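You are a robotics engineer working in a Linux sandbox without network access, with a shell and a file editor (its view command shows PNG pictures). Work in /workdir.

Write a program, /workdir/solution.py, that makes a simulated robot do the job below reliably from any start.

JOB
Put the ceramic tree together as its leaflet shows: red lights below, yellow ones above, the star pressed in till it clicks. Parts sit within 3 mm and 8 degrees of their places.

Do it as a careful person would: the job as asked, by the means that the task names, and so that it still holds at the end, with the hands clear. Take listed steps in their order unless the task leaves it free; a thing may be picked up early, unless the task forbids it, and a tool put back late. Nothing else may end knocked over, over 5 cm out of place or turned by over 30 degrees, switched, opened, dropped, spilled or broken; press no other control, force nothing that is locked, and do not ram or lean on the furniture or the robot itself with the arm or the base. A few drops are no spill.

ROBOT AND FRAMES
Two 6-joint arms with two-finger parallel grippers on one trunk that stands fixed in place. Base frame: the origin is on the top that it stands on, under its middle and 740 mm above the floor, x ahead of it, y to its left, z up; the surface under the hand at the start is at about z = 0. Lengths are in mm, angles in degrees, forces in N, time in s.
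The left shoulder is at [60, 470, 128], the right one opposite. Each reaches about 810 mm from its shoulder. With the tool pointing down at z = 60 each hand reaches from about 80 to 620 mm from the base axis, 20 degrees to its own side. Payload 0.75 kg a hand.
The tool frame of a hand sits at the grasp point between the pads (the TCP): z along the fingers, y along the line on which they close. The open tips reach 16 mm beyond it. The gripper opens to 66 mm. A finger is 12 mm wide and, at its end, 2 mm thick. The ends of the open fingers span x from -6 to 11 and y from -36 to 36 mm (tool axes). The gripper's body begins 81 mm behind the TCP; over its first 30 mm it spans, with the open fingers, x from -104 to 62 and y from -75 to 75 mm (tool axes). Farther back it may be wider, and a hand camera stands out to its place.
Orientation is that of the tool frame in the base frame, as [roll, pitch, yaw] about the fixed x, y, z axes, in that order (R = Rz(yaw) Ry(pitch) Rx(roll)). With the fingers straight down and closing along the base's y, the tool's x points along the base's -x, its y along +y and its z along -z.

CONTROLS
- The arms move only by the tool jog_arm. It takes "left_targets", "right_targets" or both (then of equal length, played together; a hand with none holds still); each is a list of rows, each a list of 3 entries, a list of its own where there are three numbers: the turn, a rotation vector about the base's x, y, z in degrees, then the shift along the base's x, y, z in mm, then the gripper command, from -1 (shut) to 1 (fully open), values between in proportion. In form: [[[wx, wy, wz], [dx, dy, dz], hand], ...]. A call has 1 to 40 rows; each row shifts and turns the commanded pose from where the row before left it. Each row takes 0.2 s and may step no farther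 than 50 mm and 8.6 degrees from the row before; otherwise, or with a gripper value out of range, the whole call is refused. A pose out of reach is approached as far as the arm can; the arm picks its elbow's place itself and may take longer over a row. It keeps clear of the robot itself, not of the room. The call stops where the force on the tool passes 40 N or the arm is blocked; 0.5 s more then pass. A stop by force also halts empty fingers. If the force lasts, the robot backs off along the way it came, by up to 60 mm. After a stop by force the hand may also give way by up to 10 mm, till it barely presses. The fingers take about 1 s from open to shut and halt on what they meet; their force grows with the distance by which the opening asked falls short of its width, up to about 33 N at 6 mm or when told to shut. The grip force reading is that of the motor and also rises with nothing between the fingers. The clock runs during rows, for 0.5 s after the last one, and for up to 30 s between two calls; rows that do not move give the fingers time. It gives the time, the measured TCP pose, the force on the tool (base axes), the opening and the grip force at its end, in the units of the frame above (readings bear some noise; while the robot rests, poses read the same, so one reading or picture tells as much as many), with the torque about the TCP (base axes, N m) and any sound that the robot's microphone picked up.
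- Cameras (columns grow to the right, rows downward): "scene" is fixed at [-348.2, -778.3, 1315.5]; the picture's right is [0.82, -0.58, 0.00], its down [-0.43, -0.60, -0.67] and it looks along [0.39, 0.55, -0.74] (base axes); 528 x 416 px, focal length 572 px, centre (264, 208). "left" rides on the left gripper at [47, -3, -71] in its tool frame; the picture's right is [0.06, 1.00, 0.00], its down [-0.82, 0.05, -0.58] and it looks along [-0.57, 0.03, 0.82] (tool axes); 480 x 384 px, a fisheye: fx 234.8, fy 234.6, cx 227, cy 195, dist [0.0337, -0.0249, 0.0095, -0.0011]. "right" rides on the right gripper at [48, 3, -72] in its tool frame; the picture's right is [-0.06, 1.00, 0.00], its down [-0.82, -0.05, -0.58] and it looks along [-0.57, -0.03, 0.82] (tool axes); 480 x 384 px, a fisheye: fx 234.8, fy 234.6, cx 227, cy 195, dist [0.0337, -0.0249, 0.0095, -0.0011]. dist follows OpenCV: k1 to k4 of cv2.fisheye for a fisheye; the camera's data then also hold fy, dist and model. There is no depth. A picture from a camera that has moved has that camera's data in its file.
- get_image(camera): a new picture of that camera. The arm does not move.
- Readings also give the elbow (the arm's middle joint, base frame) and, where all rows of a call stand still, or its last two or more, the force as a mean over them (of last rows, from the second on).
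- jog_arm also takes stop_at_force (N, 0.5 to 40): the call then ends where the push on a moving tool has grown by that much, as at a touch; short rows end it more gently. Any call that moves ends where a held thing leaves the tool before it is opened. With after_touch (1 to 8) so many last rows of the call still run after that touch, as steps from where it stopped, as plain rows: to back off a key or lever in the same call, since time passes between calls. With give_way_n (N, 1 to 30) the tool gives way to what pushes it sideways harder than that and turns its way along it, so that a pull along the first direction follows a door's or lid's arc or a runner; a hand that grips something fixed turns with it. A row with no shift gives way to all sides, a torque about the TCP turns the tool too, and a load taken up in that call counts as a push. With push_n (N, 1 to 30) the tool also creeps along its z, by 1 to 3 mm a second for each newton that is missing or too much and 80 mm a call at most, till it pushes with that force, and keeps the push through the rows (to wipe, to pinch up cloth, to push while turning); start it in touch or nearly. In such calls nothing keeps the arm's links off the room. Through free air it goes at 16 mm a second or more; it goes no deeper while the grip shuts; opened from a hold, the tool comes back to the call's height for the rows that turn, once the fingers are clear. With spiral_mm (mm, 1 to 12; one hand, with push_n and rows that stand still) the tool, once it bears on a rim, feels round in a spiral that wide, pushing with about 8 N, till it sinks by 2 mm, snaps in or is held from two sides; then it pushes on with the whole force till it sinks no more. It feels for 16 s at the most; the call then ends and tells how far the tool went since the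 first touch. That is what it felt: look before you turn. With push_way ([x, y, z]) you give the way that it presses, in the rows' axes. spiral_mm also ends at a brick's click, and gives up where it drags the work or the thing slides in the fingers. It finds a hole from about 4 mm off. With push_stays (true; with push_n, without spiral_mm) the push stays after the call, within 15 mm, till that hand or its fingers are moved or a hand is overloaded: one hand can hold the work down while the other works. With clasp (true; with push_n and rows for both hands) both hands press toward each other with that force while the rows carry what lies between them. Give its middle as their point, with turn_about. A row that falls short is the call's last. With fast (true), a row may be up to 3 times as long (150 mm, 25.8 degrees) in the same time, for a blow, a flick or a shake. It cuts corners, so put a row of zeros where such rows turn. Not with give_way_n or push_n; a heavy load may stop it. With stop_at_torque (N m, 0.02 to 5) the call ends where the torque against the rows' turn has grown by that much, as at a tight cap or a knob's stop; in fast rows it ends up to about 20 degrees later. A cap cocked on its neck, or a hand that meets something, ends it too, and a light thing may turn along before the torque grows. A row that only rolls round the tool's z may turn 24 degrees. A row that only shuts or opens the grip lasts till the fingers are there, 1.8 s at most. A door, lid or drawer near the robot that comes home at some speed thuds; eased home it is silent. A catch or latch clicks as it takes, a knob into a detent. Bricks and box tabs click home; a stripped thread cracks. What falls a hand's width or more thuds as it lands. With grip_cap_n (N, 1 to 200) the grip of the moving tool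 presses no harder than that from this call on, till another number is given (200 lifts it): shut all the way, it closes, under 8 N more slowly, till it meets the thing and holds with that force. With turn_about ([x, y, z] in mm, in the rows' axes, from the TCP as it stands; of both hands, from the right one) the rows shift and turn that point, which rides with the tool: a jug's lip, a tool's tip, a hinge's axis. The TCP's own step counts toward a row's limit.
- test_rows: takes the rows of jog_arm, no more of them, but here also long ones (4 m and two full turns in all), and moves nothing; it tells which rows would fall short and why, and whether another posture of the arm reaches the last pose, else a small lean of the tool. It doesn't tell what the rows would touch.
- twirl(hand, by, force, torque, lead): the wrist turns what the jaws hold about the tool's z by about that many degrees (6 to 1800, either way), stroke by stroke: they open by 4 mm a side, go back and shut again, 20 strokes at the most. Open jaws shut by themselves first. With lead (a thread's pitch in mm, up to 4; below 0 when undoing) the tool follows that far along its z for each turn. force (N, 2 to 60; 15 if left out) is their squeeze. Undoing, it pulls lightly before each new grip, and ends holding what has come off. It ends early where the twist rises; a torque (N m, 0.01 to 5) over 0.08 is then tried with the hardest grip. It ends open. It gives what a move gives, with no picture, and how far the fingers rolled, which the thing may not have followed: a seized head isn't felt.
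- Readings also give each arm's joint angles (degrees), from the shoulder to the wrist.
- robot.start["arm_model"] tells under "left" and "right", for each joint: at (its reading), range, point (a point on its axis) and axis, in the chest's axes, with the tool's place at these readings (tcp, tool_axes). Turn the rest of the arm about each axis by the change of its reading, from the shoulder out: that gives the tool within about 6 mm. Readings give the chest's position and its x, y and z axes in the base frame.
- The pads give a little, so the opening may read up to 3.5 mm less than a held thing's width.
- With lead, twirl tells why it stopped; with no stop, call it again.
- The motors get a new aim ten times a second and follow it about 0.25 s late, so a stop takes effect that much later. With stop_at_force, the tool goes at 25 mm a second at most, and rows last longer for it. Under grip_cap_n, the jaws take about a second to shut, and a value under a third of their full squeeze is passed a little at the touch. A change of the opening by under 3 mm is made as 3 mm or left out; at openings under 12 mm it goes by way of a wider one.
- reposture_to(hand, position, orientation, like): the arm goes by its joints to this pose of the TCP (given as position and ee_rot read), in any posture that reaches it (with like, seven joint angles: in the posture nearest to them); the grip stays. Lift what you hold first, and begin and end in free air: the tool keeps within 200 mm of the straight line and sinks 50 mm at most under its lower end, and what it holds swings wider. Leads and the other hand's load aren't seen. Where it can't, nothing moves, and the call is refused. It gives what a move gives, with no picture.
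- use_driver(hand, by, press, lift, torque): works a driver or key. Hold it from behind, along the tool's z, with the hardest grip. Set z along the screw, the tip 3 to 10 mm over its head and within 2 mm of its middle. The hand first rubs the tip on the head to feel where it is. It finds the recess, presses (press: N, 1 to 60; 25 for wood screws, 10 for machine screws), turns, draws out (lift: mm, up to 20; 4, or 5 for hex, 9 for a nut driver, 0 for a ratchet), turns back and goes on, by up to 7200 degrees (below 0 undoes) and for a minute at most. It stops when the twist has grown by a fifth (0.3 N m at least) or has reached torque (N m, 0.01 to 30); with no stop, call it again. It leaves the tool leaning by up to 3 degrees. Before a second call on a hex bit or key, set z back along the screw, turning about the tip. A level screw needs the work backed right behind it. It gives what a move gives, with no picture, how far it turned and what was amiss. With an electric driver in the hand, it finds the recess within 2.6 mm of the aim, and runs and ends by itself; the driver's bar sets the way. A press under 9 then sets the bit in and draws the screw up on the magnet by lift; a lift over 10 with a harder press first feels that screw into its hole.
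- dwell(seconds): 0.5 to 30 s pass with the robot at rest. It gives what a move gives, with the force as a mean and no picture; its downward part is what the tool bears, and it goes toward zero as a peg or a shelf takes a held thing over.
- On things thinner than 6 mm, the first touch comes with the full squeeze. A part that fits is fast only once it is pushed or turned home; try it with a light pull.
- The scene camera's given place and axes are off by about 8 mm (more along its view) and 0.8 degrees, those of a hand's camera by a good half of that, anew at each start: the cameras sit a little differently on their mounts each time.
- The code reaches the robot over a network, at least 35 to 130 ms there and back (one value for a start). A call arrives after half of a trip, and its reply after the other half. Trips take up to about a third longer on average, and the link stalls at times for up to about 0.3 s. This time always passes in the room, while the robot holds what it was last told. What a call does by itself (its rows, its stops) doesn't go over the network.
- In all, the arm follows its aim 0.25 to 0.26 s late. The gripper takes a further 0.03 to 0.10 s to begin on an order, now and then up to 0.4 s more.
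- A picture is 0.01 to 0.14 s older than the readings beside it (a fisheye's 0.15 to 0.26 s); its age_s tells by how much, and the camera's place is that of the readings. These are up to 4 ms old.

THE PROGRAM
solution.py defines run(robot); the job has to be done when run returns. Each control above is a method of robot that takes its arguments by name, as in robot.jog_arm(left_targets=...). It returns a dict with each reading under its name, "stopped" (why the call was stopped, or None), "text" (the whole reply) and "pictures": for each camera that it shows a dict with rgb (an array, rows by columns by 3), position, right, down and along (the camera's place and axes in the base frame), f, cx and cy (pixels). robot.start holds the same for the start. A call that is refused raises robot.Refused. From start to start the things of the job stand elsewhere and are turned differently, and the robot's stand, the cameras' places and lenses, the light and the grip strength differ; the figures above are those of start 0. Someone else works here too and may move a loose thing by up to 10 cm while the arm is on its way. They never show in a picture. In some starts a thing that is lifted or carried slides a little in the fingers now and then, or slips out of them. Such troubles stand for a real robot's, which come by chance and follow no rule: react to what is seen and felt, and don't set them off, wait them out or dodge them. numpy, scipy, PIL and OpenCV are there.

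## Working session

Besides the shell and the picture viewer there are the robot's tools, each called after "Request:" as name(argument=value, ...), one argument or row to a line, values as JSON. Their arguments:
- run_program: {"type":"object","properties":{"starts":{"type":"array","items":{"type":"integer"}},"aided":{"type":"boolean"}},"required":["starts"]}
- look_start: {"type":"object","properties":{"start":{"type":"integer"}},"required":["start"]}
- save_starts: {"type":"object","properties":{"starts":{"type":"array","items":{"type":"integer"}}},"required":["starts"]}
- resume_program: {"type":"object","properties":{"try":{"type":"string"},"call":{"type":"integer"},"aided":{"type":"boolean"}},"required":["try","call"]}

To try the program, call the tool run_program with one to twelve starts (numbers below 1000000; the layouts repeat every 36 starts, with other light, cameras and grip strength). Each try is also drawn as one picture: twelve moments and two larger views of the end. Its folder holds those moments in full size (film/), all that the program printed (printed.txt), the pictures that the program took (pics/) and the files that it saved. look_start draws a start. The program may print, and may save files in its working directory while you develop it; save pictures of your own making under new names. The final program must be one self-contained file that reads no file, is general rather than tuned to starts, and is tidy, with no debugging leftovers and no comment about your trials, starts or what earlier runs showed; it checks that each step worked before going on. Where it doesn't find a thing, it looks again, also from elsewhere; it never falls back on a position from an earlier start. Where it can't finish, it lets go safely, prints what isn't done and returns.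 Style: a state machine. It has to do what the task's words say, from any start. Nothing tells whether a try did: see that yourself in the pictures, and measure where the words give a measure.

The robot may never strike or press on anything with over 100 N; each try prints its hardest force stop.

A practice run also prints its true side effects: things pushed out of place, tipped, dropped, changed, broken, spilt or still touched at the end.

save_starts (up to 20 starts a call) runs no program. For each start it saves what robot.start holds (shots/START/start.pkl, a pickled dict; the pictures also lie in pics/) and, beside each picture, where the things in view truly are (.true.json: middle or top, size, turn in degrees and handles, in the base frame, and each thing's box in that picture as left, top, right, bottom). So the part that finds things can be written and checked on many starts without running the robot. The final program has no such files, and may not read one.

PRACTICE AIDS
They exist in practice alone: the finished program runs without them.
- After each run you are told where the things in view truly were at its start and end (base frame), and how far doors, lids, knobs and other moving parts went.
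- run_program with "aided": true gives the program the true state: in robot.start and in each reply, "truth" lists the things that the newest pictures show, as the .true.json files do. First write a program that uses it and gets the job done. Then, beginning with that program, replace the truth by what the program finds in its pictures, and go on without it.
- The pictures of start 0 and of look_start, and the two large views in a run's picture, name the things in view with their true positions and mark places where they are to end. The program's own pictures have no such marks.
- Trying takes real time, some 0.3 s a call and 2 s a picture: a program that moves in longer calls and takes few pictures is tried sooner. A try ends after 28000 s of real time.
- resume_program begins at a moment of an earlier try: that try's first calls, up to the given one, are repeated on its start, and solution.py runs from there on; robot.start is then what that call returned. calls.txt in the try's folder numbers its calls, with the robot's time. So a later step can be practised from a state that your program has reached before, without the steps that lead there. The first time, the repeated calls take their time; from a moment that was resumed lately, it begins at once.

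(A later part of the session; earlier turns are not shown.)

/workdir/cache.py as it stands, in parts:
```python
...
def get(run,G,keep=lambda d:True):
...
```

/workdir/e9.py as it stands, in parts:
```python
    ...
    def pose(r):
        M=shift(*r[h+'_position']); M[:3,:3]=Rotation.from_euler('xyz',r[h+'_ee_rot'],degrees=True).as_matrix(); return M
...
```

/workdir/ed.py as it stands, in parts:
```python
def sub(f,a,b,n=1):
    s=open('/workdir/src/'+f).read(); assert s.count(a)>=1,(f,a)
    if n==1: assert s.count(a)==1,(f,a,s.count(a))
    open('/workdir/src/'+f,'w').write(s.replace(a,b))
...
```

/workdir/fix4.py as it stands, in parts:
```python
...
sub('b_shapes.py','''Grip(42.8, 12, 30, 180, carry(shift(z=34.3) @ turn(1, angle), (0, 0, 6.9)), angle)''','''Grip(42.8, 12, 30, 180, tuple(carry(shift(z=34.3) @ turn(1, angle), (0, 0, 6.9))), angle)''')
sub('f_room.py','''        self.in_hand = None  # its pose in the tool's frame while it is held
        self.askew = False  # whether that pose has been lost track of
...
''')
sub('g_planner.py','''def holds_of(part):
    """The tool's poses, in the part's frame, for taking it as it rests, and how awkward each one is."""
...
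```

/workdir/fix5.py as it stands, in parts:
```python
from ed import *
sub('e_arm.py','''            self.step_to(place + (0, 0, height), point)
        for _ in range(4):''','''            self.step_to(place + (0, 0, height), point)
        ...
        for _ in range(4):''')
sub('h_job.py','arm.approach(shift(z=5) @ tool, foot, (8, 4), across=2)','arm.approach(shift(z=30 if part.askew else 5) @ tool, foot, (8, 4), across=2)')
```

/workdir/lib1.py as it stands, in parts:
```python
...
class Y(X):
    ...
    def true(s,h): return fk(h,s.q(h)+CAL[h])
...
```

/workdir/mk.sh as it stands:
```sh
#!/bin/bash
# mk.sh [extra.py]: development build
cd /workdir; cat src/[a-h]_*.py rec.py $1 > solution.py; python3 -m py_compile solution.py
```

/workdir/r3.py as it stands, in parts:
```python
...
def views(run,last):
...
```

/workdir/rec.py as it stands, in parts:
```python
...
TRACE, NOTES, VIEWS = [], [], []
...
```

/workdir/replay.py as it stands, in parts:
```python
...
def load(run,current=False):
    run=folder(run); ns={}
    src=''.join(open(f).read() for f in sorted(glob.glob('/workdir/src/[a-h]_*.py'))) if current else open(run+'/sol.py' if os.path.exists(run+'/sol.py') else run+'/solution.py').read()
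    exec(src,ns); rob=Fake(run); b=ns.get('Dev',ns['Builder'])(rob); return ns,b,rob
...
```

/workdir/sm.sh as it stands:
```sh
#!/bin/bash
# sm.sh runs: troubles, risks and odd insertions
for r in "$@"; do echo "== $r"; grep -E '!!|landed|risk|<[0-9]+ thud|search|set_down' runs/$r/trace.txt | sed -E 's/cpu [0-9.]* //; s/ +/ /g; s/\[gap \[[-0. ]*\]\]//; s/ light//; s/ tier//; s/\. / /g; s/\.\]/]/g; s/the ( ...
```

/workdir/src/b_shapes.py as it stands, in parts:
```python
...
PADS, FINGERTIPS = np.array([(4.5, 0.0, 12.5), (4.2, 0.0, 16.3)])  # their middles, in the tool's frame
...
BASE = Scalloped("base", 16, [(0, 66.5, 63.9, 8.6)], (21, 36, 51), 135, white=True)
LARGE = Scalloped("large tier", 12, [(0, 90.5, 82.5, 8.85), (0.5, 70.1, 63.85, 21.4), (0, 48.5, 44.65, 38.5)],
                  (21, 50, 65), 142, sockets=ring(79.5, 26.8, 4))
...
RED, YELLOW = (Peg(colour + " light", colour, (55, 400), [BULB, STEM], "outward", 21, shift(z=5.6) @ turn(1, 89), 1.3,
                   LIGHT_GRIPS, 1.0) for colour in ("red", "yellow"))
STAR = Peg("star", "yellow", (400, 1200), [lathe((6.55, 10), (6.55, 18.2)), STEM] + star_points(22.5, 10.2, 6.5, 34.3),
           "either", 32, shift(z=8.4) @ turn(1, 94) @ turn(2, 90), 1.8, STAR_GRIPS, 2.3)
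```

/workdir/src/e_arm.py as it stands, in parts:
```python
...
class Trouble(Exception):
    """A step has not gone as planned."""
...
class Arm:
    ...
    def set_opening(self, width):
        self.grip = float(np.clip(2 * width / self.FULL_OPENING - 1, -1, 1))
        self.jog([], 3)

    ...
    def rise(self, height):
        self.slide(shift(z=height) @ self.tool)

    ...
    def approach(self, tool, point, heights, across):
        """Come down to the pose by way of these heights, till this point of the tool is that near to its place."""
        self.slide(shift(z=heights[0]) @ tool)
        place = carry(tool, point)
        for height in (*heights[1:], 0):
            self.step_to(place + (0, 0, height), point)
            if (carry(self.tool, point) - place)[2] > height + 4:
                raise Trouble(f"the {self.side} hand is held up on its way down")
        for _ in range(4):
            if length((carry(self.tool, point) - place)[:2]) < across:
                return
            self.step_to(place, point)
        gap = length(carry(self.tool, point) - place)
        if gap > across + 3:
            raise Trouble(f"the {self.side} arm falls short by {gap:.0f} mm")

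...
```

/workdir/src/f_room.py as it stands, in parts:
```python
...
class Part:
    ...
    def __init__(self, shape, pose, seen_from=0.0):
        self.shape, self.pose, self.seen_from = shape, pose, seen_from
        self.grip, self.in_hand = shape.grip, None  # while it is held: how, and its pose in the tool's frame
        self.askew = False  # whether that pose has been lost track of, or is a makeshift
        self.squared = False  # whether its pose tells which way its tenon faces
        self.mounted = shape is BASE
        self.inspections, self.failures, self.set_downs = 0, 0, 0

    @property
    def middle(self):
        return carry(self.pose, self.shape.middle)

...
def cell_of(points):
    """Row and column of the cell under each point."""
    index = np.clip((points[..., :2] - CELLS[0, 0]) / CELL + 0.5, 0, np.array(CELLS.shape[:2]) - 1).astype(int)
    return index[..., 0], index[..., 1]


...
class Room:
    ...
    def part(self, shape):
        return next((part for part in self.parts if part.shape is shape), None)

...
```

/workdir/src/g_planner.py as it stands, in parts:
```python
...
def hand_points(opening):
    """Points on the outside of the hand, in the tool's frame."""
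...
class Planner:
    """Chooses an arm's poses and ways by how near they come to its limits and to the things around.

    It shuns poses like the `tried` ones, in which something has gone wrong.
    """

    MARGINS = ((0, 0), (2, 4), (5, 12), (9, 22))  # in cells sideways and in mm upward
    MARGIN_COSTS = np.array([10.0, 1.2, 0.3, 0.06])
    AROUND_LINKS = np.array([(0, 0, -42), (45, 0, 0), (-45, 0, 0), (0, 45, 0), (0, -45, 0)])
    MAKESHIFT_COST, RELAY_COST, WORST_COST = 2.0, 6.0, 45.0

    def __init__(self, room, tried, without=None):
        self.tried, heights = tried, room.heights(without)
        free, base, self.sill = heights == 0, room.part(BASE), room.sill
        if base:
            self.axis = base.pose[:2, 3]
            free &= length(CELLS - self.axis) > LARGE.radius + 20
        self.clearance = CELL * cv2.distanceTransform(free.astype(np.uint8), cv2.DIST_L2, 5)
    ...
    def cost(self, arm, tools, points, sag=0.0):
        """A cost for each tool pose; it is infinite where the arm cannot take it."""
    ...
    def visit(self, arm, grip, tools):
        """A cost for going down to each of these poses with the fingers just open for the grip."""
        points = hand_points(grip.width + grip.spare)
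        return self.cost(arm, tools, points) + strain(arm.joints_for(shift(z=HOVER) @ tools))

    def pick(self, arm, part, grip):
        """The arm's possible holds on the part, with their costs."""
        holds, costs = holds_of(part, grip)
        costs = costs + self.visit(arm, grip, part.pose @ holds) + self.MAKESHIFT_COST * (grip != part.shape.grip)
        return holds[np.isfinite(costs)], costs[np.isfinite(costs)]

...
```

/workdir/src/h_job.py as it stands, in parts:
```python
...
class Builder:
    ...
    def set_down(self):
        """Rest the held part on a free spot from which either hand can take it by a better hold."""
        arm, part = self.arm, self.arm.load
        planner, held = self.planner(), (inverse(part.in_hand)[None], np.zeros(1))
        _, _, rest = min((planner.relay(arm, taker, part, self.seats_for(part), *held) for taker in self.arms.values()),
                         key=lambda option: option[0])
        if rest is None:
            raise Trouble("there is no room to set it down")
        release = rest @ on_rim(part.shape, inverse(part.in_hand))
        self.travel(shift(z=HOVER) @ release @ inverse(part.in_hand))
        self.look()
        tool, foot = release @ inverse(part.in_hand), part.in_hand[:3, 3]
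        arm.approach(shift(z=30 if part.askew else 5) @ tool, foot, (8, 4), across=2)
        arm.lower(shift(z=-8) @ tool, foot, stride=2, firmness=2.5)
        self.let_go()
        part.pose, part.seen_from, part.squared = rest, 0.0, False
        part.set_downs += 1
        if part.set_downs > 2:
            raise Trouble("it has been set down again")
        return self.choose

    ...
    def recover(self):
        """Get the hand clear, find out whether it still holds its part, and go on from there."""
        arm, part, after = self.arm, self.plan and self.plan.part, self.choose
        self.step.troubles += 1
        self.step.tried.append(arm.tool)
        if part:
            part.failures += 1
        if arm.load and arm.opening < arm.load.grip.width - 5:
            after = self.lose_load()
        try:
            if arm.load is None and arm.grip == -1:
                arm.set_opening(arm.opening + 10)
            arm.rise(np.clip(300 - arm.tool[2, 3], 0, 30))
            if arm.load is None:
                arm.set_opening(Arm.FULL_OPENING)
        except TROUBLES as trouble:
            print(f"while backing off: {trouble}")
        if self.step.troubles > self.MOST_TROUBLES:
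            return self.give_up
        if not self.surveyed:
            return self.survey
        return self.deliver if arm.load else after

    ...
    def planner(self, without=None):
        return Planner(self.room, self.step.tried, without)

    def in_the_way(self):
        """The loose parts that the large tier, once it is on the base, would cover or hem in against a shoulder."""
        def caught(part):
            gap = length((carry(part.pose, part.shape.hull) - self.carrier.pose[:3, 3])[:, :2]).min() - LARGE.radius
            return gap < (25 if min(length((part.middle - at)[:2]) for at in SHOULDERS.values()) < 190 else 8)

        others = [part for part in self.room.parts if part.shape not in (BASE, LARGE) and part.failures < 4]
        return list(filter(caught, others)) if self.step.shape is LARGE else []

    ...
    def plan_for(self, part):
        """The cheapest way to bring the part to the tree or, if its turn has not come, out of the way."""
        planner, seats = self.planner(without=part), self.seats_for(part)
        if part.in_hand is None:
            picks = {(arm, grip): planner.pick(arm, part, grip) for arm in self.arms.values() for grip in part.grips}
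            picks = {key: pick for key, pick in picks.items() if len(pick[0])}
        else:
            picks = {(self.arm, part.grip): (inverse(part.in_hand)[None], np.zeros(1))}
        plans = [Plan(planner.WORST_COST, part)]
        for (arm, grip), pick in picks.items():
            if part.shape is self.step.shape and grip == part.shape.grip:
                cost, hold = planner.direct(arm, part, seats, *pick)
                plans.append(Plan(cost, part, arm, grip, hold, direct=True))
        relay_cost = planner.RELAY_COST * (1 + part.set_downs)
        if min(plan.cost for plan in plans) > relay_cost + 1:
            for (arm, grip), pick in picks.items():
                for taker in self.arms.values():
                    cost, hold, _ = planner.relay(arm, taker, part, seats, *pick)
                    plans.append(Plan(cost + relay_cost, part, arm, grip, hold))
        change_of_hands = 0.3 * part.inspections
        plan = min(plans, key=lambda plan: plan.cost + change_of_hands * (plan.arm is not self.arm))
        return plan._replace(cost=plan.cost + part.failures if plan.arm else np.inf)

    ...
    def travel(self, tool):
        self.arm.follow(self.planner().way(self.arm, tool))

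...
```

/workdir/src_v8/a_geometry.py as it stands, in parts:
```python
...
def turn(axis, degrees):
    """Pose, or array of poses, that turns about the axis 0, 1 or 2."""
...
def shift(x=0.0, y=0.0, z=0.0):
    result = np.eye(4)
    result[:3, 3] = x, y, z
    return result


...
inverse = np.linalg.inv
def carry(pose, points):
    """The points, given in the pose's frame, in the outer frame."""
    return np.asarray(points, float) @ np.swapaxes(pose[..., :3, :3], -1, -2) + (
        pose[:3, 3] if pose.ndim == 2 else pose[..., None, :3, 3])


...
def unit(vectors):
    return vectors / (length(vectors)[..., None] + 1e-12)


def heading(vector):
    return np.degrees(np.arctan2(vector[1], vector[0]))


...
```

```bash
cd /workdir; export OMP_NUM_THREADS=1 OPENBLAS_NUM_THREADS=1; grep -n failures src/*.py rec.py x4.py; cat > fix6.py <<'E'
from ed import *
sub('e_arm.py','> height + 4:','> height + 5:')
sub('f_room.py','''        self.inspections, self.failures, self.set_downs = 0, 0, 0
''','''        self.inspections, self.set_downs = 0, 0
        self.failures = []  # the planned grip at each trouble with it
''')
sub('g_planner.py','''        costs = costs + self.visit(arm, grip, part.pose @ holds) + self.MAKESHIFT_COST * (grip != part.shape.grip)
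''','''        costs += self.visit(arm, grip, part.pose @ holds) + self.MAKESHIFT_COST * (grip != part.shape.grip)
        costs += self.FAILURE_COST * min(part.failures.count(grip), 3) * part.lies
''')
sub('g_planner.py','MAKESHIFT_COST, RELAY_COST, WORST_COST = 2.0, 6.0, 45.0','MAKESHIFT_COST, FAILURE_COST, RELAY_COST, WORST_COST = 2.0, 4.0, 6.0, 45.0')
sub('h_job.py','part.failures += 1','part.failures.append(self.plan.grip)')
sub('h_job.py','''        others = [part for part in self.room.parts if part.shape not in (BASE, LARGE) and part.failures < 4]''','''        others = [part for part in self.room.parts if part.shape not in (BASE, LARGE) and len(part.failures) < 4]''')
sub('h_job.py','plan.cost + part.failures if','plan.cost + len(part.failures) if')
sub('h_job.py','''        part.pose, part.seen_from, part.squared = rest, 0.0, False
''','''        part.pose, part.seen_from, part.squared, part.failures = rest, 0.0, False, []
''')
E
python3 fix6.py; ./mk.sh; cat tmp/ze0.txt tmp/ze1.txt | grep ^037; python3 - <<'E'
import json,glob
for s in (0,21):
    T={}
    for f in glob.glob(f'/workdir/shots/{s}/pics/*.true.json'):
        for t in json.load(open(f))['things']: T[t['name'],tuple(t['centre'])]=t
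    for t in T.values(): print(s,t['name'],t['centre'],t['size'],t.get('yaw'),t.get('tilt'))
E
```

```text
src/f_room.py:14:        self.inspections, self.failures, self.set_downs = 0, 0, 0
src/h_job.py:323:            part.failures += 1
src/h_job.py:379:        others = [part for part in self.room.parts if part.shape not in (BASE, LARGE) and part.failures < 4]
src/h_job.py:426:        return plan._replace(cost=plan.cost + part.failures if plan.arm else np.inf)
x4.py:22:            if p.failures: NOTES.append(f'[landed {length((p.pose - s.carrier.pose)[:2, 3]):.0f} off, z {p.pose[2, 3]:.0f} lean {lean(p.pose):.0f} {"" if p in s.room.parts else "LOST"}]')
037_start135 slide grasp n24 -3.2..1.8; grasp n37 -1.9..3.1; slide stack n3 -2.2..0.8; stack n13 -1.0..1.8; slide hover_over_socket n9 -1.8..4.8; hover_over_socket n9 -0.2..1.8; slide insert n9 -1.4..2.1; insert n43 -1.7..3.0; slide press n2 0.5..0.5; press n3 -1.3..-0.1
037_start137 slide grasp n26 -3.0..2.1; grasp n40 -0.7..1.1; slide stack n4 -0.1..0.1; stack n14 -0.6..0.8; slide hover_over_socket n9 -1.8..0.9; hover_over_socket n9 -1.1..0.6; slide insert n9 -0.4..1.8; insert n41 -1.2..1.4; slide set_down n1 0.1..0.1; set_down n2 1.2..1.5; slide press n2 -0.2..0.8; press n3 -0.5..0.3
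037_start138 slide grasp n24 -4.3..4.7; grasp n42 -3.7..3.2; slide stack n4 -1.4..2.1; stack n16 -0.6..1.4; slide hover_over_socket n10 -1.1..2.1; hover_over_socket n12 -0.7..2.3; slide insert n10 -1.5..2.9; insert n66 -1.9..1.7; slide press n2 -0.6..-0.1; press n7 -0.2..0.4
037_start139 slide grasp n24 -3.5..2.2; grasp n36 -2.6..1.1; slide stack n4 -0.0..0.5; stack n16 -0.3..1.2; slide hover_over_socket n9 -3.7..1.6; hover_over_socket n9 -1.1..0.9; slide insert n9 -1.5..1.8; insert n37 -0.7..0.8; slide press n2 -0.2..0.3; press n3 -0.4..0.2
0 tree base [267.0, 178.0, 26.0] [131.0, 131.0, 51.0] -175.0 0
0 large tree tier [236.0, 376.0, 33.0] [178.0, 178.0, 65.0] 165.0 0
0 red peg light [445.0, -100.0, 19.0] [12.0, 12.0, 38.0] -40.0 0
0 red peg light [415.0, 118.0, 19.0] [12.0, 12.0, 38.0] 44.0 0
0 red peg light [453.0, 125.0, 19.0] [12.0, 12.0, 38.0] -145.0 0
0 red peg light [360.0, -64.0, 19.0] [12.0, 12.0, 38.0] 163.0 0
0 medium tree tier [487.0, 23.0, 31.0] [126.0, 126.0, 61.0] -89.0 0
0 yellow peg light [198.0, 6.0, 19.0] [12.0, 12.0, 38.0] 15.0 0
0 yellow peg light [369.0, 158.0, 19.0] [12.0, 12.0, 38.0] 91.0 0
0 yellow peg light [354.0, -98.0, 19.0] [12.0, 12.0, 38.0] -176.0 0
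0 yellow peg light [384.0, 18.0, 19.0] [12.0, 12.0, 38.0] 27.0 0
0 small tree tier [487.0, 228.0, 30.0] [74.0, 74.0, 60.0] 27.0 0
0 star [223.0, -173.0, 6.0] [44.0, 14.0, 57.0] -113.0 94
0 peg block [290.0, -25.0, 8.0] [200.0, 72.0, 16.0] -90.0 0
0 long brown ray [379.0, -266.0, 14.0] [132.0, 27.0, 8.0] 90.0 0
0 long brown ray [286.0, -266.0, 14.0] [132.0, 27.0, 8.0] 88.0 0
21 tree base [176.0, 136.0, 26.0] [131.0, 131.0, 51.0] -47.0 0
21 large tree tier [290.0, 369.0, 33.0] [178.0, 178.0, 65.0] -103.0 0
21 red peg light [371.0, 193.0, 19.0] [12.0, 12.0, 38.0] -44.0 0
21 red peg light [314.0, 149.0, 19.0] [12.0, 12.0, 38.0] 172.0 0
21 red peg light [426.0, 158.0, 19.0] [12.0, 12.0, 38.0] -170.0 0
21 red peg light [432.0, -172.0, 19.0] [12.0, 12.0, 38.0] 169.0 0
21 medium tree tier [429.0, 7.0, 31.0] [126.0, 126.0, 61.0] 3.0 0
21 yellow peg light [326.0, 100.0, 19.0] [12.0, 12.0, 38.0] -154.0 0
21 yellow peg light [363.0, -127.0, 19.0] [12.0, 12.0, 38.0] 98.0 0
21 yellow peg light [202.0, -228.0, 19.0] [12.0, 12.0, 38.0] 49.0 0
21 yellow peg light [475.0, 133.0, 19.0] [12.0, 12.0, 38.0] -60.0 0
21 small tree tier [496.0, 250.0, 30.0] [74.0, 74.0, 60.0] 126.0 0
21 star [214.0, -84.0, 6.0] [44.0, 14.0, 57.0] -85.0 94
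21 peg block [290.0, -75.0, 8.0] [200.0, 72.0, 16.0] -90.0 0
21 long brown ray [285.0, -316.0, 14.0] [132.0, 27.0, 8.0] 88.0 0
21 long brown ray [379.0, -316.0, 14.0] [132.0, 27.0, 8.0] 90.0 0
```

```bash
cd /workdir; export OMP_NUM_THREADS=1 OPENBLAS_NUM_THREADS=1; cat > x6.py <<'E'


class Dev(Builder):
    """drops a light and the star close to the block, and leaves most lights out"""
    def __init__(s, robot):
        super().__init__(robot); s.rng = np.random.default_rng(int(abs(robot.start['left_position'][0]) * 10)); s.todo = [RED, RED, STAR, STAR]
        s.steps = [st for i, st in enumerate(s.steps) if st.socket is None or i in (1, 2, 11)]; s.step = s.steps[0]
    def deliver(s):
        arm = s.arm; load = arm.load
        if load.shape in s.todo and load.shape is s.step.shape and not load.askew and not (load.shape is RED and load.lies):
            s.todo.remove(load.shape); P = s.planner()
            t = [t for n, k, r in s.robot.log if isinstance(r, dict) for t in r.get('truth') or [] if t['name'] == 'peg block'][-1]
            B = shift(*t['centre'][:2]) @ turn(2, t['yaw'])
            if load.shape is STAR:
                rest = shift(z=19) @ shift(*-carry(STAR.lying, (0, 0, 34.3))[:2]) @ STAR.lying; gap = 36 + 23 + s.rng.uniform(0, 3); wob = s.rng.uniform(-15, 15)
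            else:
                rest = shift(z=9) @ turn(1, 25); gap = 36 + 7.5; wob = 0
            poses = np.array([B @ shift(u, side * gap) @ turn(2, yaw + wob) @ rest for u in range(-70, 71, 20) for side in (-1, 1) for yaw in (0, 180)])
            tools = poses @ inverse(load.in_hand); c = P.cost(arm, shift(z=8) @ tools, hand_points(arm.opening + 10)) + s.rng.uniform(0, 3, len(tools))
            c += 20 * (P.clearance[cell_of(poses[:, :3, 3] + 25 * unit((poses[:, :3, 3] - B[:3, 3]) @ B[:3, 1:2] * B[:3, 1]))] < 15)
            tool = tools[c.argmin()]; s.travel(shift(z=40) @ tool); arm.approach(tool, PADS, (8, 4), 1.0)
            arm.set_opening(load.shape.grip.width + 8); arm.rise(40); arm.set_opening(0)
            raise Trouble(f'dev drop cost {c.min():.1f} at {poses[c.argmin()][:3, 3].round()}')
        return super().deliver()
    def inspect(s):
        try: return super().inspect()
        finally:
            p = s.plan.part
            if p.lies: NOTES.append(f'[landed {p.middle.round()} head {heading(p.pose[:, 2]):.0f} grip {s.plan.grip and s.plan.grip.aslant} {s.plan.cost:.0f} {"" if p in s.room.parts else "LOST"}]')
E
./mk.sh x6.py
```

```text
(no output)
```

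Request:
run_program(
  starts=[212,213,214,215],
  aided=true,
)

```text
start 212: the program ran to its end; ended at 1352 s after 533 calls; force stops 0; side effects: none; picture: runs/040_start212/film.png
truly, at the start (base frame, mm): tree base middle [263.0, 136.0, 26.0], turned 25.0 degrees; large tree tier middle [312.0, 468.0, 33.0], turned 100.0 degrees; red peg light middle [257.0, -207.0, 19.0], turned 51.0 degrees; red peg light middle [373.0, 135.0, 19.0], turned 171.0 degrees; red peg light middle [164.0, -163.0, 19.0], turned -175.0 degrees; red peg light middle [85.0, 100.0, 19.0], turned -99.0 degrees; medium tree tier middle [386.0, -47.0, 31.0], turned 75.0 degrees; yellow peg light middle [473.0, 181.0, 19.0], turned -33.0 degrees; yellow peg light middle [437.0, 136.0, 19.0], turned -1.0 degrees; yellow peg light middle [331.0, 316.0, 19.0], turned 167.0 degrees; yellow peg light middle [456.0, 70.0, 19.0], turned 102.0 degrees; small tree tier middle [452.0, 258.0, 30.0], turned -68.0 degrees; star middle [77.0, -195.0, 6.0], turned 73.0 degrees; peg block middle [240.0, -75.0, 8.0], turned -90.0 degrees; tree leaflet middle [624.0, 130.0, 133.0], turned -90.0 degrees; long brown ray middle [329.0, -316.0, 14.0], turned 90.0 degrees
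truly, at the end (base frame, mm): tree base middle [263.0, 135.0, 26.0], turned 24.0 degrees; large tree tier middle [263.0, 135.0, 69.0], turned -67.0 degrees; red peg light middle [294.0, 63.0, 72.0], turned -127.0 degrees; red peg light middle [190.0, 104.0, 72.0], turned 11.0 degrees; red peg light middle [290.0, -65.0, 6.0], turned -16.0 degrees; red peg light middle [85.0, 100.0, 19.0], turned -99.0 degrees; medium tree tier middle [262.0, 135.0, 117.0], turned 23.0 degrees; yellow peg light middle [473.0, 181.0, 19.0], turned -33.0 degrees; yellow peg light middle [437.0, 136.0, 19.0], turned -1.0 degrees; yellow peg light middle [331.0, 316.0, 19.0], turned 167.0 degrees; yellow peg light middle [456.0, 70.0, 19.0], turned 102.0 degrees; small tree tier middle [261.0, 135.0, 162.0], turned -67.0 degrees; star middle [182.0, -42.0, 11.0], turned 27.0 degrees; clock back middle [315.0, -580.0, 28.0], turned -90.0 degrees; short teal ray middle [282.0, -330.0, 14.0], turned 88.0 degrees; long brown ray middle [329.0, -316.0, 14.0], turned 90.0 degrees
red light: dev drop cost 1.1 at [ 284. -105.    9.]
the red light has slipped out of the fingers
red light: dev drop cost 1.2 at [ 284. -125.    9.]
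the red light has slipped out of the fingers
red light: the stem missed the socket
medium tier: the left arm stopped: stopped in row 22 (left hand): the held thing left the tool; the commanded pose is now the measured one
the medium tier has slipped out of the fingers
star: dev drop cost 0.8 at [173. -12.  27.]
the star has slipped out of the fingers
star: the star is not where it was
star: the star is not where it was
star: the star is not where it was
star: the star is not where it was
star: the star is not where it was
star: the star is not where it was
Not done: star not in place, star not pressed in.

start 213: the program ran to its end; ended at 2106 s after 673 calls; force stops 0; side effects: none; picture: runs/040_start213/film.png
truly, at the start (base frame, mm): tree base middle [393.0, 201.0, 26.0], turned 78.0 degrees; large tree tier middle [167.0, 258.0, 33.0], turned 110.0 degrees; red peg light middle [380.0, 96.0, 19.0], turned 54.0 degrees; red peg light middle [134.0, -138.0, 19.0], turned 114.0 degrees; red peg light middle [274.0, 1.0, 6.0], turned -5.0 degrees; red peg light middle [352.0, -179.0, 19.0], turned 31.0 degrees; medium tree tier middle [377.0, -18.0, 31.0], turned 8.0 degrees; yellow peg light middle [166.0, 18.0, 19.0], turned 20.0 degrees; yellow peg light middle [425.0, 85.0, 19.0], turned -123.0 degrees; yellow peg light middle [284.0, 121.0, 19.0], turned -160.0 degrees; yellow peg light middle [304.0, -133.0, 19.0], turned -35.0 degrees; small tree tier middle [355.0, 359.0, 30.0], turned -65.0 degrees; star middle [448.0, -133.0, 6.0], turned -102.0 degrees; peg block middle [234.0, -122.0, 8.0], turned -95.0 degrees; long brown ray middle [329.0, -316.0, 14.0], turned 90.0 degrees; tree leaflet middle [599.0, 154.0,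 133.0], turned -90.0 degrees
truly, at the end (base frame, mm): tree base middle [393.0, 201.0, 26.0], turned 78.0 degrees; large tree tier middle [393.0, 201.0, 69.0], turned 79.0 degrees; red peg light middle [199.0, -48.0, 6.0], turned 175.0 degrees; red peg light middle [470.0, 186.0, 72.0], turned -72.0 degrees; red peg light middle [176.0, -69.0, 6.0], turned -5.0 degrees; medium tree tier middle [392.0, 200.0, 117.0], turned 80.0 degrees; yellow peg light middle [166.0, 18.0, 19.0], turned 20.0 degrees; yellow peg light middle [425.0, 85.0, 19.0], turned -123.0 degrees; yellow peg light middle [284.0, 121.0, 19.0], turned -160.0 degrees; yellow peg light middle [304.0, -133.0, 19.0], turned -35.0 degrees; small tree tier middle [392.0, 200.0, 162.0], turned -100.0 degrees; star middle [299.0, -70.0, 10.0], turned -19.0 degrees; clock back middle [316.0, -580.0, 28.0], turned -90.0 degrees; short teal ray middle [282.0, -330.0, 14.0], turned 88.0 degrees; long brown ray middle [329.0, -316.0, 14.0], turned 90.0 degrees; short teal ray middle [376.0, -330.0, 14.0], turned 90.0 degrees
red light: dev drop cost 1.2 at [197. -48.   9.]
the red light has slipped out of the fingers
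red light: dev drop cost 1.4 at [195. -68.   9.]
the red light has slipped out of the fingers
star: the star is not where it was
star: dev drop cost 0.4 at [304. -44.  27.]
the star has slipped out of the fingers
star: found no star
Not done: star not in place, star not pressed in.

start 214: the program ran to its end; ended at 1009 s after 512 calls; force stops 0; side effects: none; picture: runs/040_start214/film.png
truly, at the start (base frame, mm): tree base middle [340.0, 114.0, 26.0], turned -90.0 degrees; large tree tier middle [264.0, 347.0, 33.0], turned 9.0 degrees; red peg light middle [436.0, -6.0, 19.0], turned -37.0 degrees; red peg light middle [186.0, 112.0, 19.0], turned -84.0 degrees; red peg light middle [221.0, 93.0, 19.0], turned -133.0 degrees; red peg light middle [567.0, -184.0, 19.0], turned -163.0 degrees; medium tree tier middle [452.0, -102.0, 31.0], turned -89.0 degrees; yellow peg light middle [177.0, -204.0, 19.0], turned 75.0 degrees; yellow peg light middle [462.0, 137.0, 19.0], turned 121.0 degrees; yellow peg light middle [465.0, -263.0, 19.0], turned 52.0 degrees; yellow peg light middle [361.0, -202.0, 6.0], turned 91.0 degrees; small tree tier middle [495.0, 286.0, 30.0], turned 56.0 degrees; star middle [124.0, -13.0, 6.0], turned -95.0 degrees; peg block middle [290.0, -125.0, 8.0], turned -90.0 degrees; long brown ray middle [285.0, -366.0, 14.0], turned 88.0 degrees; short teal ray middle [332.0, -380.0, 14.0], turned 88.0 degrees
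truly, at the end (base frame, mm): tree base middle [340.0, 113.0, 26.0], turned -90.0 degrees; large tree tier middle [340.0, 113.0, 69.0], turned 0.0 degrees; red peg light middle [419.0, 112.0, 72.0], turned -147.0 degrees; red peg light middle [245.0, -32.0, 6.0], turned -5.0 degrees; red peg light middle [349.0, -68.0, 6.0], turned 27.0 degrees; red peg light middle [341.0, 191.0, 72.0], turned -118.0 degrees; medium tree tier middle [340.0, 113.0, 117.0], turned -90.0 degrees; yellow peg light middle [177.0, -204.0, 19.0], turned 75.0 degrees; yellow peg light middle [462.0, 137.0, 19.0], turned 121.0 degrees; yellow peg light middle [465.0, -263.0, 19.0], turned 52.0 degrees; yellow peg light middle [361.0, -202.0, 6.0], turned 91.0 degrees; small tree tier middle [339.0, 112.0, 162.0], turned 0.0 degrees; star middle [339.0, 112.0, 211.0], turned 180.0 degrees; short teal ray middle [332.0, -380.0, 14.0], turned 88.0 degrees; long brown ray middle [285.0, -366.0, 14.0], turned 88.0 degrees; clock back middle [365.0, -630.0, 28.0], turned -90.0 degrees
red light: dev drop cost 0.9 at [246. -55.   9.]
the red light has slipped out of the fingers
red light: dev drop cost 1.8 at [334. -95.   9.]
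the red light has slipped out of the fingers
star: dev drop cost 1.2 at [230. -41.  27.]
the star has slipped out of the fingers
star: dev drop cost 0.7 at [ 222. -129.   27.]
the star has slipped out of the fingers
The tree is put together.

start 215: the program ran to its end; ended at 1127 s after 587 calls; force stops 0; side effects: none; picture: runs/040_start215/film.png
truly, at the start (base frame, mm): tree base middle [297.0, 126.0, 26.0], turned -101.0 degrees; large tree tier middle [265.0, 351.0, 33.0], turned 56.0 degrees; red peg light middle [252.0, 8.0, 19.0], turned -87.0 degrees; red peg light middle [399.0, 141.0, 19.0], turned -33.0 degrees; red peg light middle [414.0, 41.0, 19.0], turned 67.0 degrees; red peg light middle [427.0, -230.0, 19.0], turned -93.0 degrees; medium tree tier middle [464.0, -110.0, 31.0], turned 89.0 degrees; yellow peg light middle [379.0, -263.0, 19.0], turned -37.0 degrees; yellow peg light middle [166.0, -212.0, 19.0], turned 94.0 degrees; yellow peg light middle [446.0, 177.0, 19.0], turned 104.0 degrees; yellow peg light middle [166.0, -137.0, 19.0], turned -156.0 degrees; small tree tier middle [464.0, 268.0, 30.0], turned 153.0 degrees; star middle [351.0, -134.0, 6.0], turned 134.0 degrees; peg block middle [290.0, -125.0, 8.0], turned -90.0 degrees; long brown ray middle [285.0, -366.0, 14.0], turned 88.0 degrees; short teal ray middle [332.0, -380.0, 14.0], turned 88.0 degrees
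truly, at the end (base frame, mm): tree base middle [297.0, 126.0, 26.0], turned -101.0 degrees; large tree tier middle [297.0, 126.0, 69.0], turned -11.0 degrees; red peg light middle [157.0, -3.0, 6.0], turned -137.0 degrees; red peg light middle [312.0, 203.0, 72.0], turned 129.0 degrees; red peg light middle [414.0, 41.0, 19.0], turned 67.0 degrees; red peg light middle [374.0, 111.0, 72.0], turned -21.0 degrees; medium tree tier middle [296.0, 126.0, 117.0], turned 79.0 degrees; yellow peg light middle [379.0, -263.0, 19.0], turned -37.0 degrees; yellow peg light middle [166.0, -212.0, 19.0], turned 94.0 degrees; yellow peg light middle [446.0, 177.0, 19.0], turned 104.0 degrees; yellow peg light middle [166.0, -137.0, 19.0], turned -156.0 degrees; small tree tier middle [296.0, 126.0, 162.0], turned 79.0 degrees; star middle [296.0, 126.0, 211.0], turned 168.0 degrees; short teal ray middle [332.0, -380.0, 14.0], turned 88.0 degrees; long brown ray middle [285.0, -366.0, 14.0], turned 88.0 degrees; clock back middle [365.0, -630.0, 28.0], turned -90.0 degrees
red light: dev drop cost 1.8 at [ 246. -175.    9.]
the red light has slipped out of the fingers
red light: dev drop cost 1.5 at [246. -75.   9.]
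the red light has slipped out of the fingers
star: dev drop cost 1.0 at [ 359. -102.   27.]
the star has slipped out of the fingers
star: dev drop cost 0.9 at [353. -21.  27.]
the star has slipped out of the fingers
The tree is put together.
```

```bash
cd /workdir; export OMP_NUM_THREADS=1 OPENBLAS_NUM_THREADS=1; ./sm.sh 040_start212 040_start213 040_start214 040_start215 | cut -c1-150; cat b1.py; python3 - <<'E'
import pickle
for run in ('040_start212','040_start213'):
    st,log=pickle.load(open(f'/workdir/runs/{run}/rec.pkl','rb'))
    T=[(i+1,t) for i,(n,k,r) in enumerate(log) if n=='get_image' for t in r.get('truth') or [] if t['name']=='star']
    print(run,[i for i,t in T[-22:]],T[-1][1])
E
```

```text
== 040_start212
 91 deliver red right cost 2.3 at [282 -89 77] !! dev drop cost 1.1 at [ 284 -105 9]
 118 deliver red right cost 2.5 at [ 285 -110 76] !! dev drop cost 1.2 at [ 284 -125 9]
 168 inspect red right cost 12.4 at [ 305 -142 73] [landed [ 304 -112 6] head 46 grip 0.0 12 ]
 194 set_down red right cost 12.4 at [ 108 -129 67] 
 196 inspect red right cost 5.2 at [ 72 -107 58] [landed [ 113 -132 6] head -60 grip 0.0 5 ]
 230 insert red right cost 5.2 at [283 51 79] [in 1.6 -3.8] [farther 1.4] !! the stem missed the socket
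 281 stack medium left cost 0.3 at [256 137 203] !! row 22 (left hand): the held thing le
 334 inspect star left cost 1.7 at [337 240 136] [landed [453 170 6] head -132 grip 0 2 LOST]
 338 inspect star right cost 1.2 at [ 96 -202 73] [landed [ 71 -193 6] head -17 grip 0 1 ]
 358 deliver star right cost 1.2 at [181 -55 76] !! dev drop cost 0.8 at [173 -12 27]
 365 search star left cost 1.2 at [237 21 172] 
 369 inspect star left cost 12.6 at [ 93 -67 92] [landed [178 -43 6] head -60 grip 216 13 ]
 372 grasp star left cost 12.6 at [170 -39 65] !! the star is not where it was
 386 inspect star left cost 18.0 at [310 -13 154] [landed [178 -43 6] head -60 grip 216 18 LOST]
 390 search star left cost 18.0 at [420 206 204] 
 397 inspect star left cost 13.5 at [ 112 -105 101] [landed [176 -42 6] head -62 grip 216 13 ]
 399 grasp star left cost 13.5 at [171 -41 63] !! the star is not where it was
 412 inspect star left cost 20.1 at [ 80 128 96] [landed [176 -42 6] head -62 grip 216 20 LOST]
 414 search star left cost 20.1 at [ 74 188 155] 
 427 inspect star left cost 15.4 at [222 -75 182] [landed [175 -47 6] head -72 grip 72 15 LOST]
 429 search star left cost 15.4 at [282 -37 163] 
 436 inspect star left cost 15.0 at [ 112 -106 104] [landed [176 -42 6] head -62 grip 216 15 ]
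 438 grasp star left cost 15.0 at [168 -40 67] !! the star is not where it was
 451 inspect star left cost 20.0 at [ 82 129 96] [landed [176 -42 6] head -62 grip 216 20 LOST]
 453 search star left cost 20.0 at [ 22 170 206] 
 465 inspect star left cost 15.2 at [223 -72 184] [landed [175 -47 6] head -72 grip 72 15 LOST]
 467 search star left cost 15.2 at [256 -75 129] 
 472 inspect star left cost 15.1 at [ 99 -74 90] [landed [177 -41 6] head -60 grip 216 15 ]
 476 grasp star left cost 15.1 at [167 -37 63] !! the star is not where it was
 491 inspect star left cost 22.0 at [338 -24 120] [landed [177 -41 6] head -60 grip 216 22 LOST]
 493 search star left cost 22.0 at [405 45 158] 
 500 inspect star left cost 17.0 at [ 113 -100 92] [landed [176 -41 6] head -62 grip 216 17 ]
 504 grasp star left cost 17.0 at [166 -36 66] !! the star is not where it was
 519 inspect star left cost 22.2 at [339 -26 110] [landed [176 -41 6] head -62 grip 216 22 LOST]
 521 search star left cost 22.2 at [365 82 206] 
 526 inspect star left cost 17.2 at [100 -74 90] [landed [177 -41 6] head -60 grip 216 17 ]
 528 grasp star left cost 17.2 at [170 -40 66] !! the star is not where it was
0.8:1.3/1.3 0.4:1.0/1.8 
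== 040_start213
 85 deliver red left cost 3.6 at [200 -36 78] !! dev drop cost 1.2 at [197 -48 9]
 113 deliver red right cost 8.1 at [198 -60 74] !! dev drop cost 1.4 at [195 -68 9]
 120 inspect red left cost 19.5 at [262 33 60] [landed [279 1 6] head 85 grip 0.0 20 ]
 149 set_down red left cost 19.5 at [135 159 61] 
 151 inspect red left cost 12.6 at [165 131 60] [landed [138 158 6] head 140 grip 0.0 13 ]
 306 inspect star right cost 1.4 at [ 434 -179 75] [landed [ 448 -136 6] head 167 grip 0 1 ]
 308 grasp star right cost 1.4 at [ 440 -134 63] !! the star is not where it was
 312 inspect star right cost 2.3 at [421 -19 68] [landed [432 -76 6] head -174 grip 0 2 ]
 331 deliver star right cost 2.3 at [295 -85 77] !! dev drop cost 0.4 at [304 -44 27]
 344 inspect star right cost 42.7 at [330 79 134] [landed [439 103 6] head -108 grip 0 43 LOST]
 348 search star left cost 42.7 at [291 240 185] 
 360 inspect star right cost 12.4 at [ 226 -199 93] [landed [304 -77 6] head -96 grip 72 12 LOST]
 371 inspect star right cost 14.2 at [448 -80 118] [landed [ 281 -145 6] head -156 grip 144 14 LOST]
 375 search star left cost 14.2 at [414 52 218] 
 387 inspect star right cost 33.4 at [ 227 -199 93] [landed [305 -77 6] head -96 grip 72 33 LOST]
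 398 inspect star right cost 14.5 at [451 -80 117] [landed [ 283 -146 6] head -156 grip 144 14 LOST]
 402 search star left cost 14.5 at [437 12 152] 
 414 inspect star right cost 33.6 at [ 227 -198 94] [landed [304 -77 6] head -96 grip 72 34 LOST]
 425 inspect star right cost 13.8 at [450 -81 119] [landed [ 284 -147 6] head -156 grip 144 14 LOST]
 429 search star left cost 13.8 at [431 21 169] 
 441 inspect star right cost 34.5 at [ 227 -199 95] [landed [304 -77 6] head -96 grip 72 35 LOST]
 452 inspect star right cost 14.3 at [451 -82 119] [landed [ 283 -147 6] head -156 grip 144 14 LOST]
 456 search star left cost 14.3 at [425 31 185] 
 468 inspect star right cost 33.4 at [ 227 -199 94] [landed [305 -77 6] head -96 grip 72 33 LOST]
 479 inspect star right cost 13.7 at [450 -81 118] [landed [ 284 -147 6] head -156 grip 144 14 LOST]
 483 search star left cost 13.7 at [420 41 200] 
 495 inspect star right cost 33.3 at [ 226 -199 94] [landed [305 -77 6] head -96 grip 72 33 LOST]
 506 inspect star right cost 14.5 at [450 -81 118] [landed [ 283 -147 6] head -156 grip 144 15 LOST]
 510 search star left cost 14.5 at [414 51 217] 
 522 inspect star right cost 38.6 at [ 227 -199 94] [landed [305 -77 6] head -96 grip 72 39 LOST]
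 533 inspect star right cost 14.3 at [450 -83 118] [landed [ 283 -147 6] head -156 grip 144 14 LOST]
 537 search star left cost 14.3 at [436 14 153] 
 549 inspect star right cost 34.5 at [ 228 -198 95] [landed [305 -77 6] head -96 grip 72 34 LOST]
 560 inspect star right cost 14.3 at [449 -81 117] [landed [ 283 -146 6] head -156 grip 144 14 LOST]
 564 search star left cost 14.3 at [431 21 169] 
 576 inspect star right cost 36.1 at [ 228 -197 94] [landed [304 -77 6] head -96 grip 72 36 LOST]
 587 inspect star right cost 14.3 at [450 -81 118] [landed [ 284 -147 6] head -156 grip 144 14 LOST]
 591 search star left cost 14.3 at [426 32 185] 
 603 inspect star right cost 34.2 at [ 226 -199 95] [landed [304 -77 6] head -96 grip 72 34 LOST]
 614 inspect star right cost 14.3 at [450 -80 118] [landed [ 283 -146 6] head -156 grip 144 14 LOST]
 618 search star left cost 14.3 at [420 40 201] 
 630 inspect star right cost 33.4 at [ 227 -199 95] [landed [305 -77 6] head -96 grip 72 33 LOST]
 641 inspect star right cost 14.4 at [450 -82 118] [landed [ 283 -147 6] head -156 grip 144 14 LOST]
 645 search star left cost 14.4 at [414 50 217] 
 657 inspect star right cost 33.4 at [ 227 -198 94] [landed [305 -77 6] head -96 grip 72 33 LOST]
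 668 inspect star right cost 14.5 at [450 -81 118] [landed [ 283 -147 6] head -156 grip 144 15 LOST]
 668 search star right cost 14.5 at [450 -81 118] !! found no star
2.6:1.6/0.3 0.9:1.3/1.2 
== 040_start214
 85 deliver red left cost 2.0 at [245 -49 74] !! dev drop cost 0.9 at [246 -55 9]
 109 deliver red left cost 2.5 at [333 -81 71] !! dev drop cost 1.8 at [334 -95 9]
 182 set_down red right cost 8.4 at [118 104 73] 
 297 inspect star left cost 2.7 at [128 26 71] [landed [124 -13 6] head 175 grip 0 3 ]
 317 deliver star left cost 2.7 at [230 -79 81] !! dev drop cost 1.2 at [230 -41 27]
 330 search star left cost 2.7 at [ 82 201 163] 
 332 inspect star left cost 9.4 at [191 -26 70] [landed [230 -69 6] head -91 grip 288 9 ]
 373 set_down star left cost 9.4 at [124 131 61] 
 375 inspect star left cost 0.7 at [ 70 143 70] [landed [112 132 6] head 60 grip 0 1 ]
 394 deliver star left cost 0.7 at [230 -86 75] !! dev drop cost 0.7 at [ 222 -129 27]
 399 search star left cost 0.7 at [175 72 202] 
 402 inspect star right cost 10.3 at [ 177 -126 75] [landed [230 -99 6] head 81 grip 72 10 ]
 442 set_down star right cost 10.3 at [155 20 61] 
 444 inspect star right cost 0.7 at [115 -2 85] [landed [142 18 6] head -60 grip 0 1 ]
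0.8:1.3/0.6 0.5:1.1/0.7 0.5:1.7/1.7 
== 040_start215
 57 set_down large left cost 6.3 at [148 -32 70] 
 115 deliver red left cost 3.0 at [ 243 -163 71] !! dev drop cost 1.8 at [ 246 -175 9]
 142 deliver red left cost 3.6 at [246 -64 75] !! dev drop cost 1.5 at [246 -75 9]
 176 set_down red right cost 7.3 at [112 -44 70] 
 224 inspect red left cost 2.8 at [243 -57 72] [landed [217 -63 6] head 132 grip 0.0 3 LOST]
 226 inspect red left cost 4.2 at [ 259 -119 66] [landed [ 231 -151 6] head 115 grip 0.0 4 ]
 362 inspect star right cost 7.6 at [ 411 -397 121] [landed [ 395 -294 6] head -72 grip 0 8 LOST]
 364 inspect star right cost 9.7 at [ 384 -185 81] [landed [ 358 -130 6] head 44 grip 0 10 ]
 385 deliver star right cost 9.7 at [ 347 -145 73] !! dev drop cost 1.0 at [ 359 -102 27]
 390 search star right cost 9.7 at [ 289 -101 178] 
 401 inspect star right cost 10.4 at [ 385 -274 117] [landed [ 353 -136 6] head -96 grip 72 10 LOST]
 403 search star right cost 10.4 at [ 329 -336 206] 
 407 inspect star right cost 12.6 at [419 -37 97] [landed [ 352 -133 6] head -103 grip 72 13 ]
 448 set_down star right cost 12.6 at [ 453 -162 58] 
 450 inspect star right cost 0.9 at [ 528 -237 79] [landed [ 467 -158 6] head 122 grip 0 1 ]
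 471 deliver star right cost 0.9 at [349 -67 77] !! dev drop cost 0.9 at [353 -21 27]
 478 search star left cost 0.9 at [223 -16 140] 
 482 inspect star right cost 10.1 at [294 -48 83] [landed [353 -49 6] head -90 grip 72 10 ]
 520 set_down star right cost 10.1 at [ 479 -154 62] 
 522 inspect star right cost 0.9 at [ 396 -140 83] [landed [ 466 -156 6] head -60 grip 0 1 ]
1.1:1.4/0.9 0.5:1.1/1.8 0.4:1.4/1.3 
"""b1.py run r call...: pictures with overlays"""
from cache import *
G={'NOTES':[]}; exec(''.join(open(f).read() for f in sorted(glob.glob('src/[a-h]_*.py'))),G)
run=sys.argv[1]; calls=list(map(int,sys.argv[3:])); r=int(sys.argv[2]); ims=[]; L=[]
for v in get(run,G,lambda d:d['call'] in calls):
    im=show(G,v,(3 if r<80 else 2) if r else 1,r,(227,190)); ims.append(im); L.append(str(v.call))
    if v.load: print(v.call,v.by,G['twist'](v.before).round(1),G['twist'](v.in_hand).round(1))
montage(ims,'tmp/a.png',3,1,L)
040_start212 [469, 472, 476, 480, 482, 485, 488, 491, 493, 495, 497, 500, 504, 508, 510, 513, 516, 519, 521, 523, 526, 528] {'name': 'star', 'centre': [182.0, -42.0, 11.0], 'size': [44.0, 14.0, 57.0], 'yaw': 27.0, 'tilt': 83, 'foot_top_z': [-8.0, 30.0]}
040_start213 [618, 621, 623, 626, 628, 630, 632, 634, 636, 639, 641, 645, 648, 650, 653, 655, 657, 659, 661, 663, 666, 668] {'name': 'star', 'centre': [299.0, -70.0, 10.0], 'size': [44.0, 14.0, 57.0], 'yaw': -19.0, 'tilt': 83, 'foot_top_z': [-8.0, 28.0]}
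```

```bash
cd /workdir; export OMP_NUM_THREADS=1 OPENBLAS_NUM_THREADS=1; cat cache.py; python3 b1.py 040_start212 70 365 367 369 372 397 399; cp tmp/a.png tmp/b.png; python3 - <<'E'
import pickle
V=pickle.load(open('/workdir/runs/040_start213/views.pkl','rb'))['views']; print([(v['call'],v['by'],v['side']) for v in V if 330<v['call']<375])
E
```

```text
"""views of a run: get(run, globals(), keep); python3 cache.py run makes views.pkl by replay"""
from replay import *
import io,contextlib
from types import SimpleNamespace as NS
NAMES={'base':'tree base','large tier':'large tree tier','medium tier':'medium tree tier','small tier':'small tree tier','red light':'red peg light','yellow light':'yellow peg light','star':'star'}
def make(run,last):
    ns,b,rob=load(run); rob.stop=last; out=[]; old=b.look
    def look(*a,**k):
        load=b.arm.load; before=load and load.in_hand; arm=b.arm; by=sys._getframe(1).f_code.co_name
        try: return old(*a,**k)
        finally: out.append(dict(call=rob.i,by=by,side=arm.side,joints=arm.joints,opening=arm.opening,load=load and load.shape.name,before=before,in_hand=load and load.in_hand,
            step=b.steps.index(b.step),parts=[(p.shape.name,p.pose.copy(),p.mounted) for p in b.room.parts if p.in_hand is None]))
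    b.look=look
    with contextlib.redirect_stdout(io.StringIO()): play(b)
    pickle.dump(dict(views=out,errors=b.calibration.errors,arms={s:(a.mount,a.white_balance) for s,a in b.arms.items()},room=(b.room.bare,b.room.timber)),open(folder(run)+'/views.pkl','wb'))
def get(run,G,keep=lambda d:True):
    D=pickle.load(open(folder(run)+'/views.pkl','rb')); start,log=pickle.load(open(folder(run)+'/rec.pkl','rb')); cal=G['Calibration'](); cal.errors=D['errors']; arms={}
    SH={G[k].name:G[k] for k in 'BASE LARGE MEDIUM SMALL RED YELLOW STAR'.split()}; steps=G['leaflet_steps']()
    for s,(m,w) in D['arms'].items(): a=arms[s]=G['Arm'](NS(start=start),s,cal); a.mount,a.white_balance=m,w
    for d in D['views']:
        if not keep(d): continue
        a=arms[d['side']]; a.joints,a.opening=d['joints'],d['opening']; a.load=d['load'] and NS(shape=SH[d['load']],in_hand=d['in_hand']); r=log[d['call']-1][2]
        v=G['View'](a,cv2.imdecode(r['pictures'][d['side']]['rgb'],1)); v.run=run; v.truth=r.get('truth'); v.room=D.get('room')
        for k in 'call by before in_hand'.split(): setattr(v,k,d[k])
        v.load=d['load'] and SH[d['load']]; v.step=steps[d['step']]; v.parts=[(SH[n],p,m) for n,p,m in d['parts']]; yield v
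def true_of(v,shape,c):
    ts=[t for t in v.truth or [] if t['name']==NAMES[shape.name]]
    return min(ts,key=lambda t:np.linalg.norm(np.array(t['centre'])-c)) if ts else None
if __name__=='__main__': make(sys.argv[1],int(sys.argv[2]))
[(336, 'locate', 'right'), (338, 'locate', 'right'), (340, 'locate', 'right'), (342, 'locate', 'right'), (344, 'locate', 'right'), (348, 'search', 'left'), (351, 'locate', 'right'), (353, 'locate', 'right'), (356, 'locate', 'right'), (358, 'locate', 'right'), (360, 'locate', 'right'), (362, 'locate', 'right'), (364, 'locate', 'right'), (366, 'locate', 'right'), (369, 'locate', 'right'), (371, 'locate', 'right')]
```

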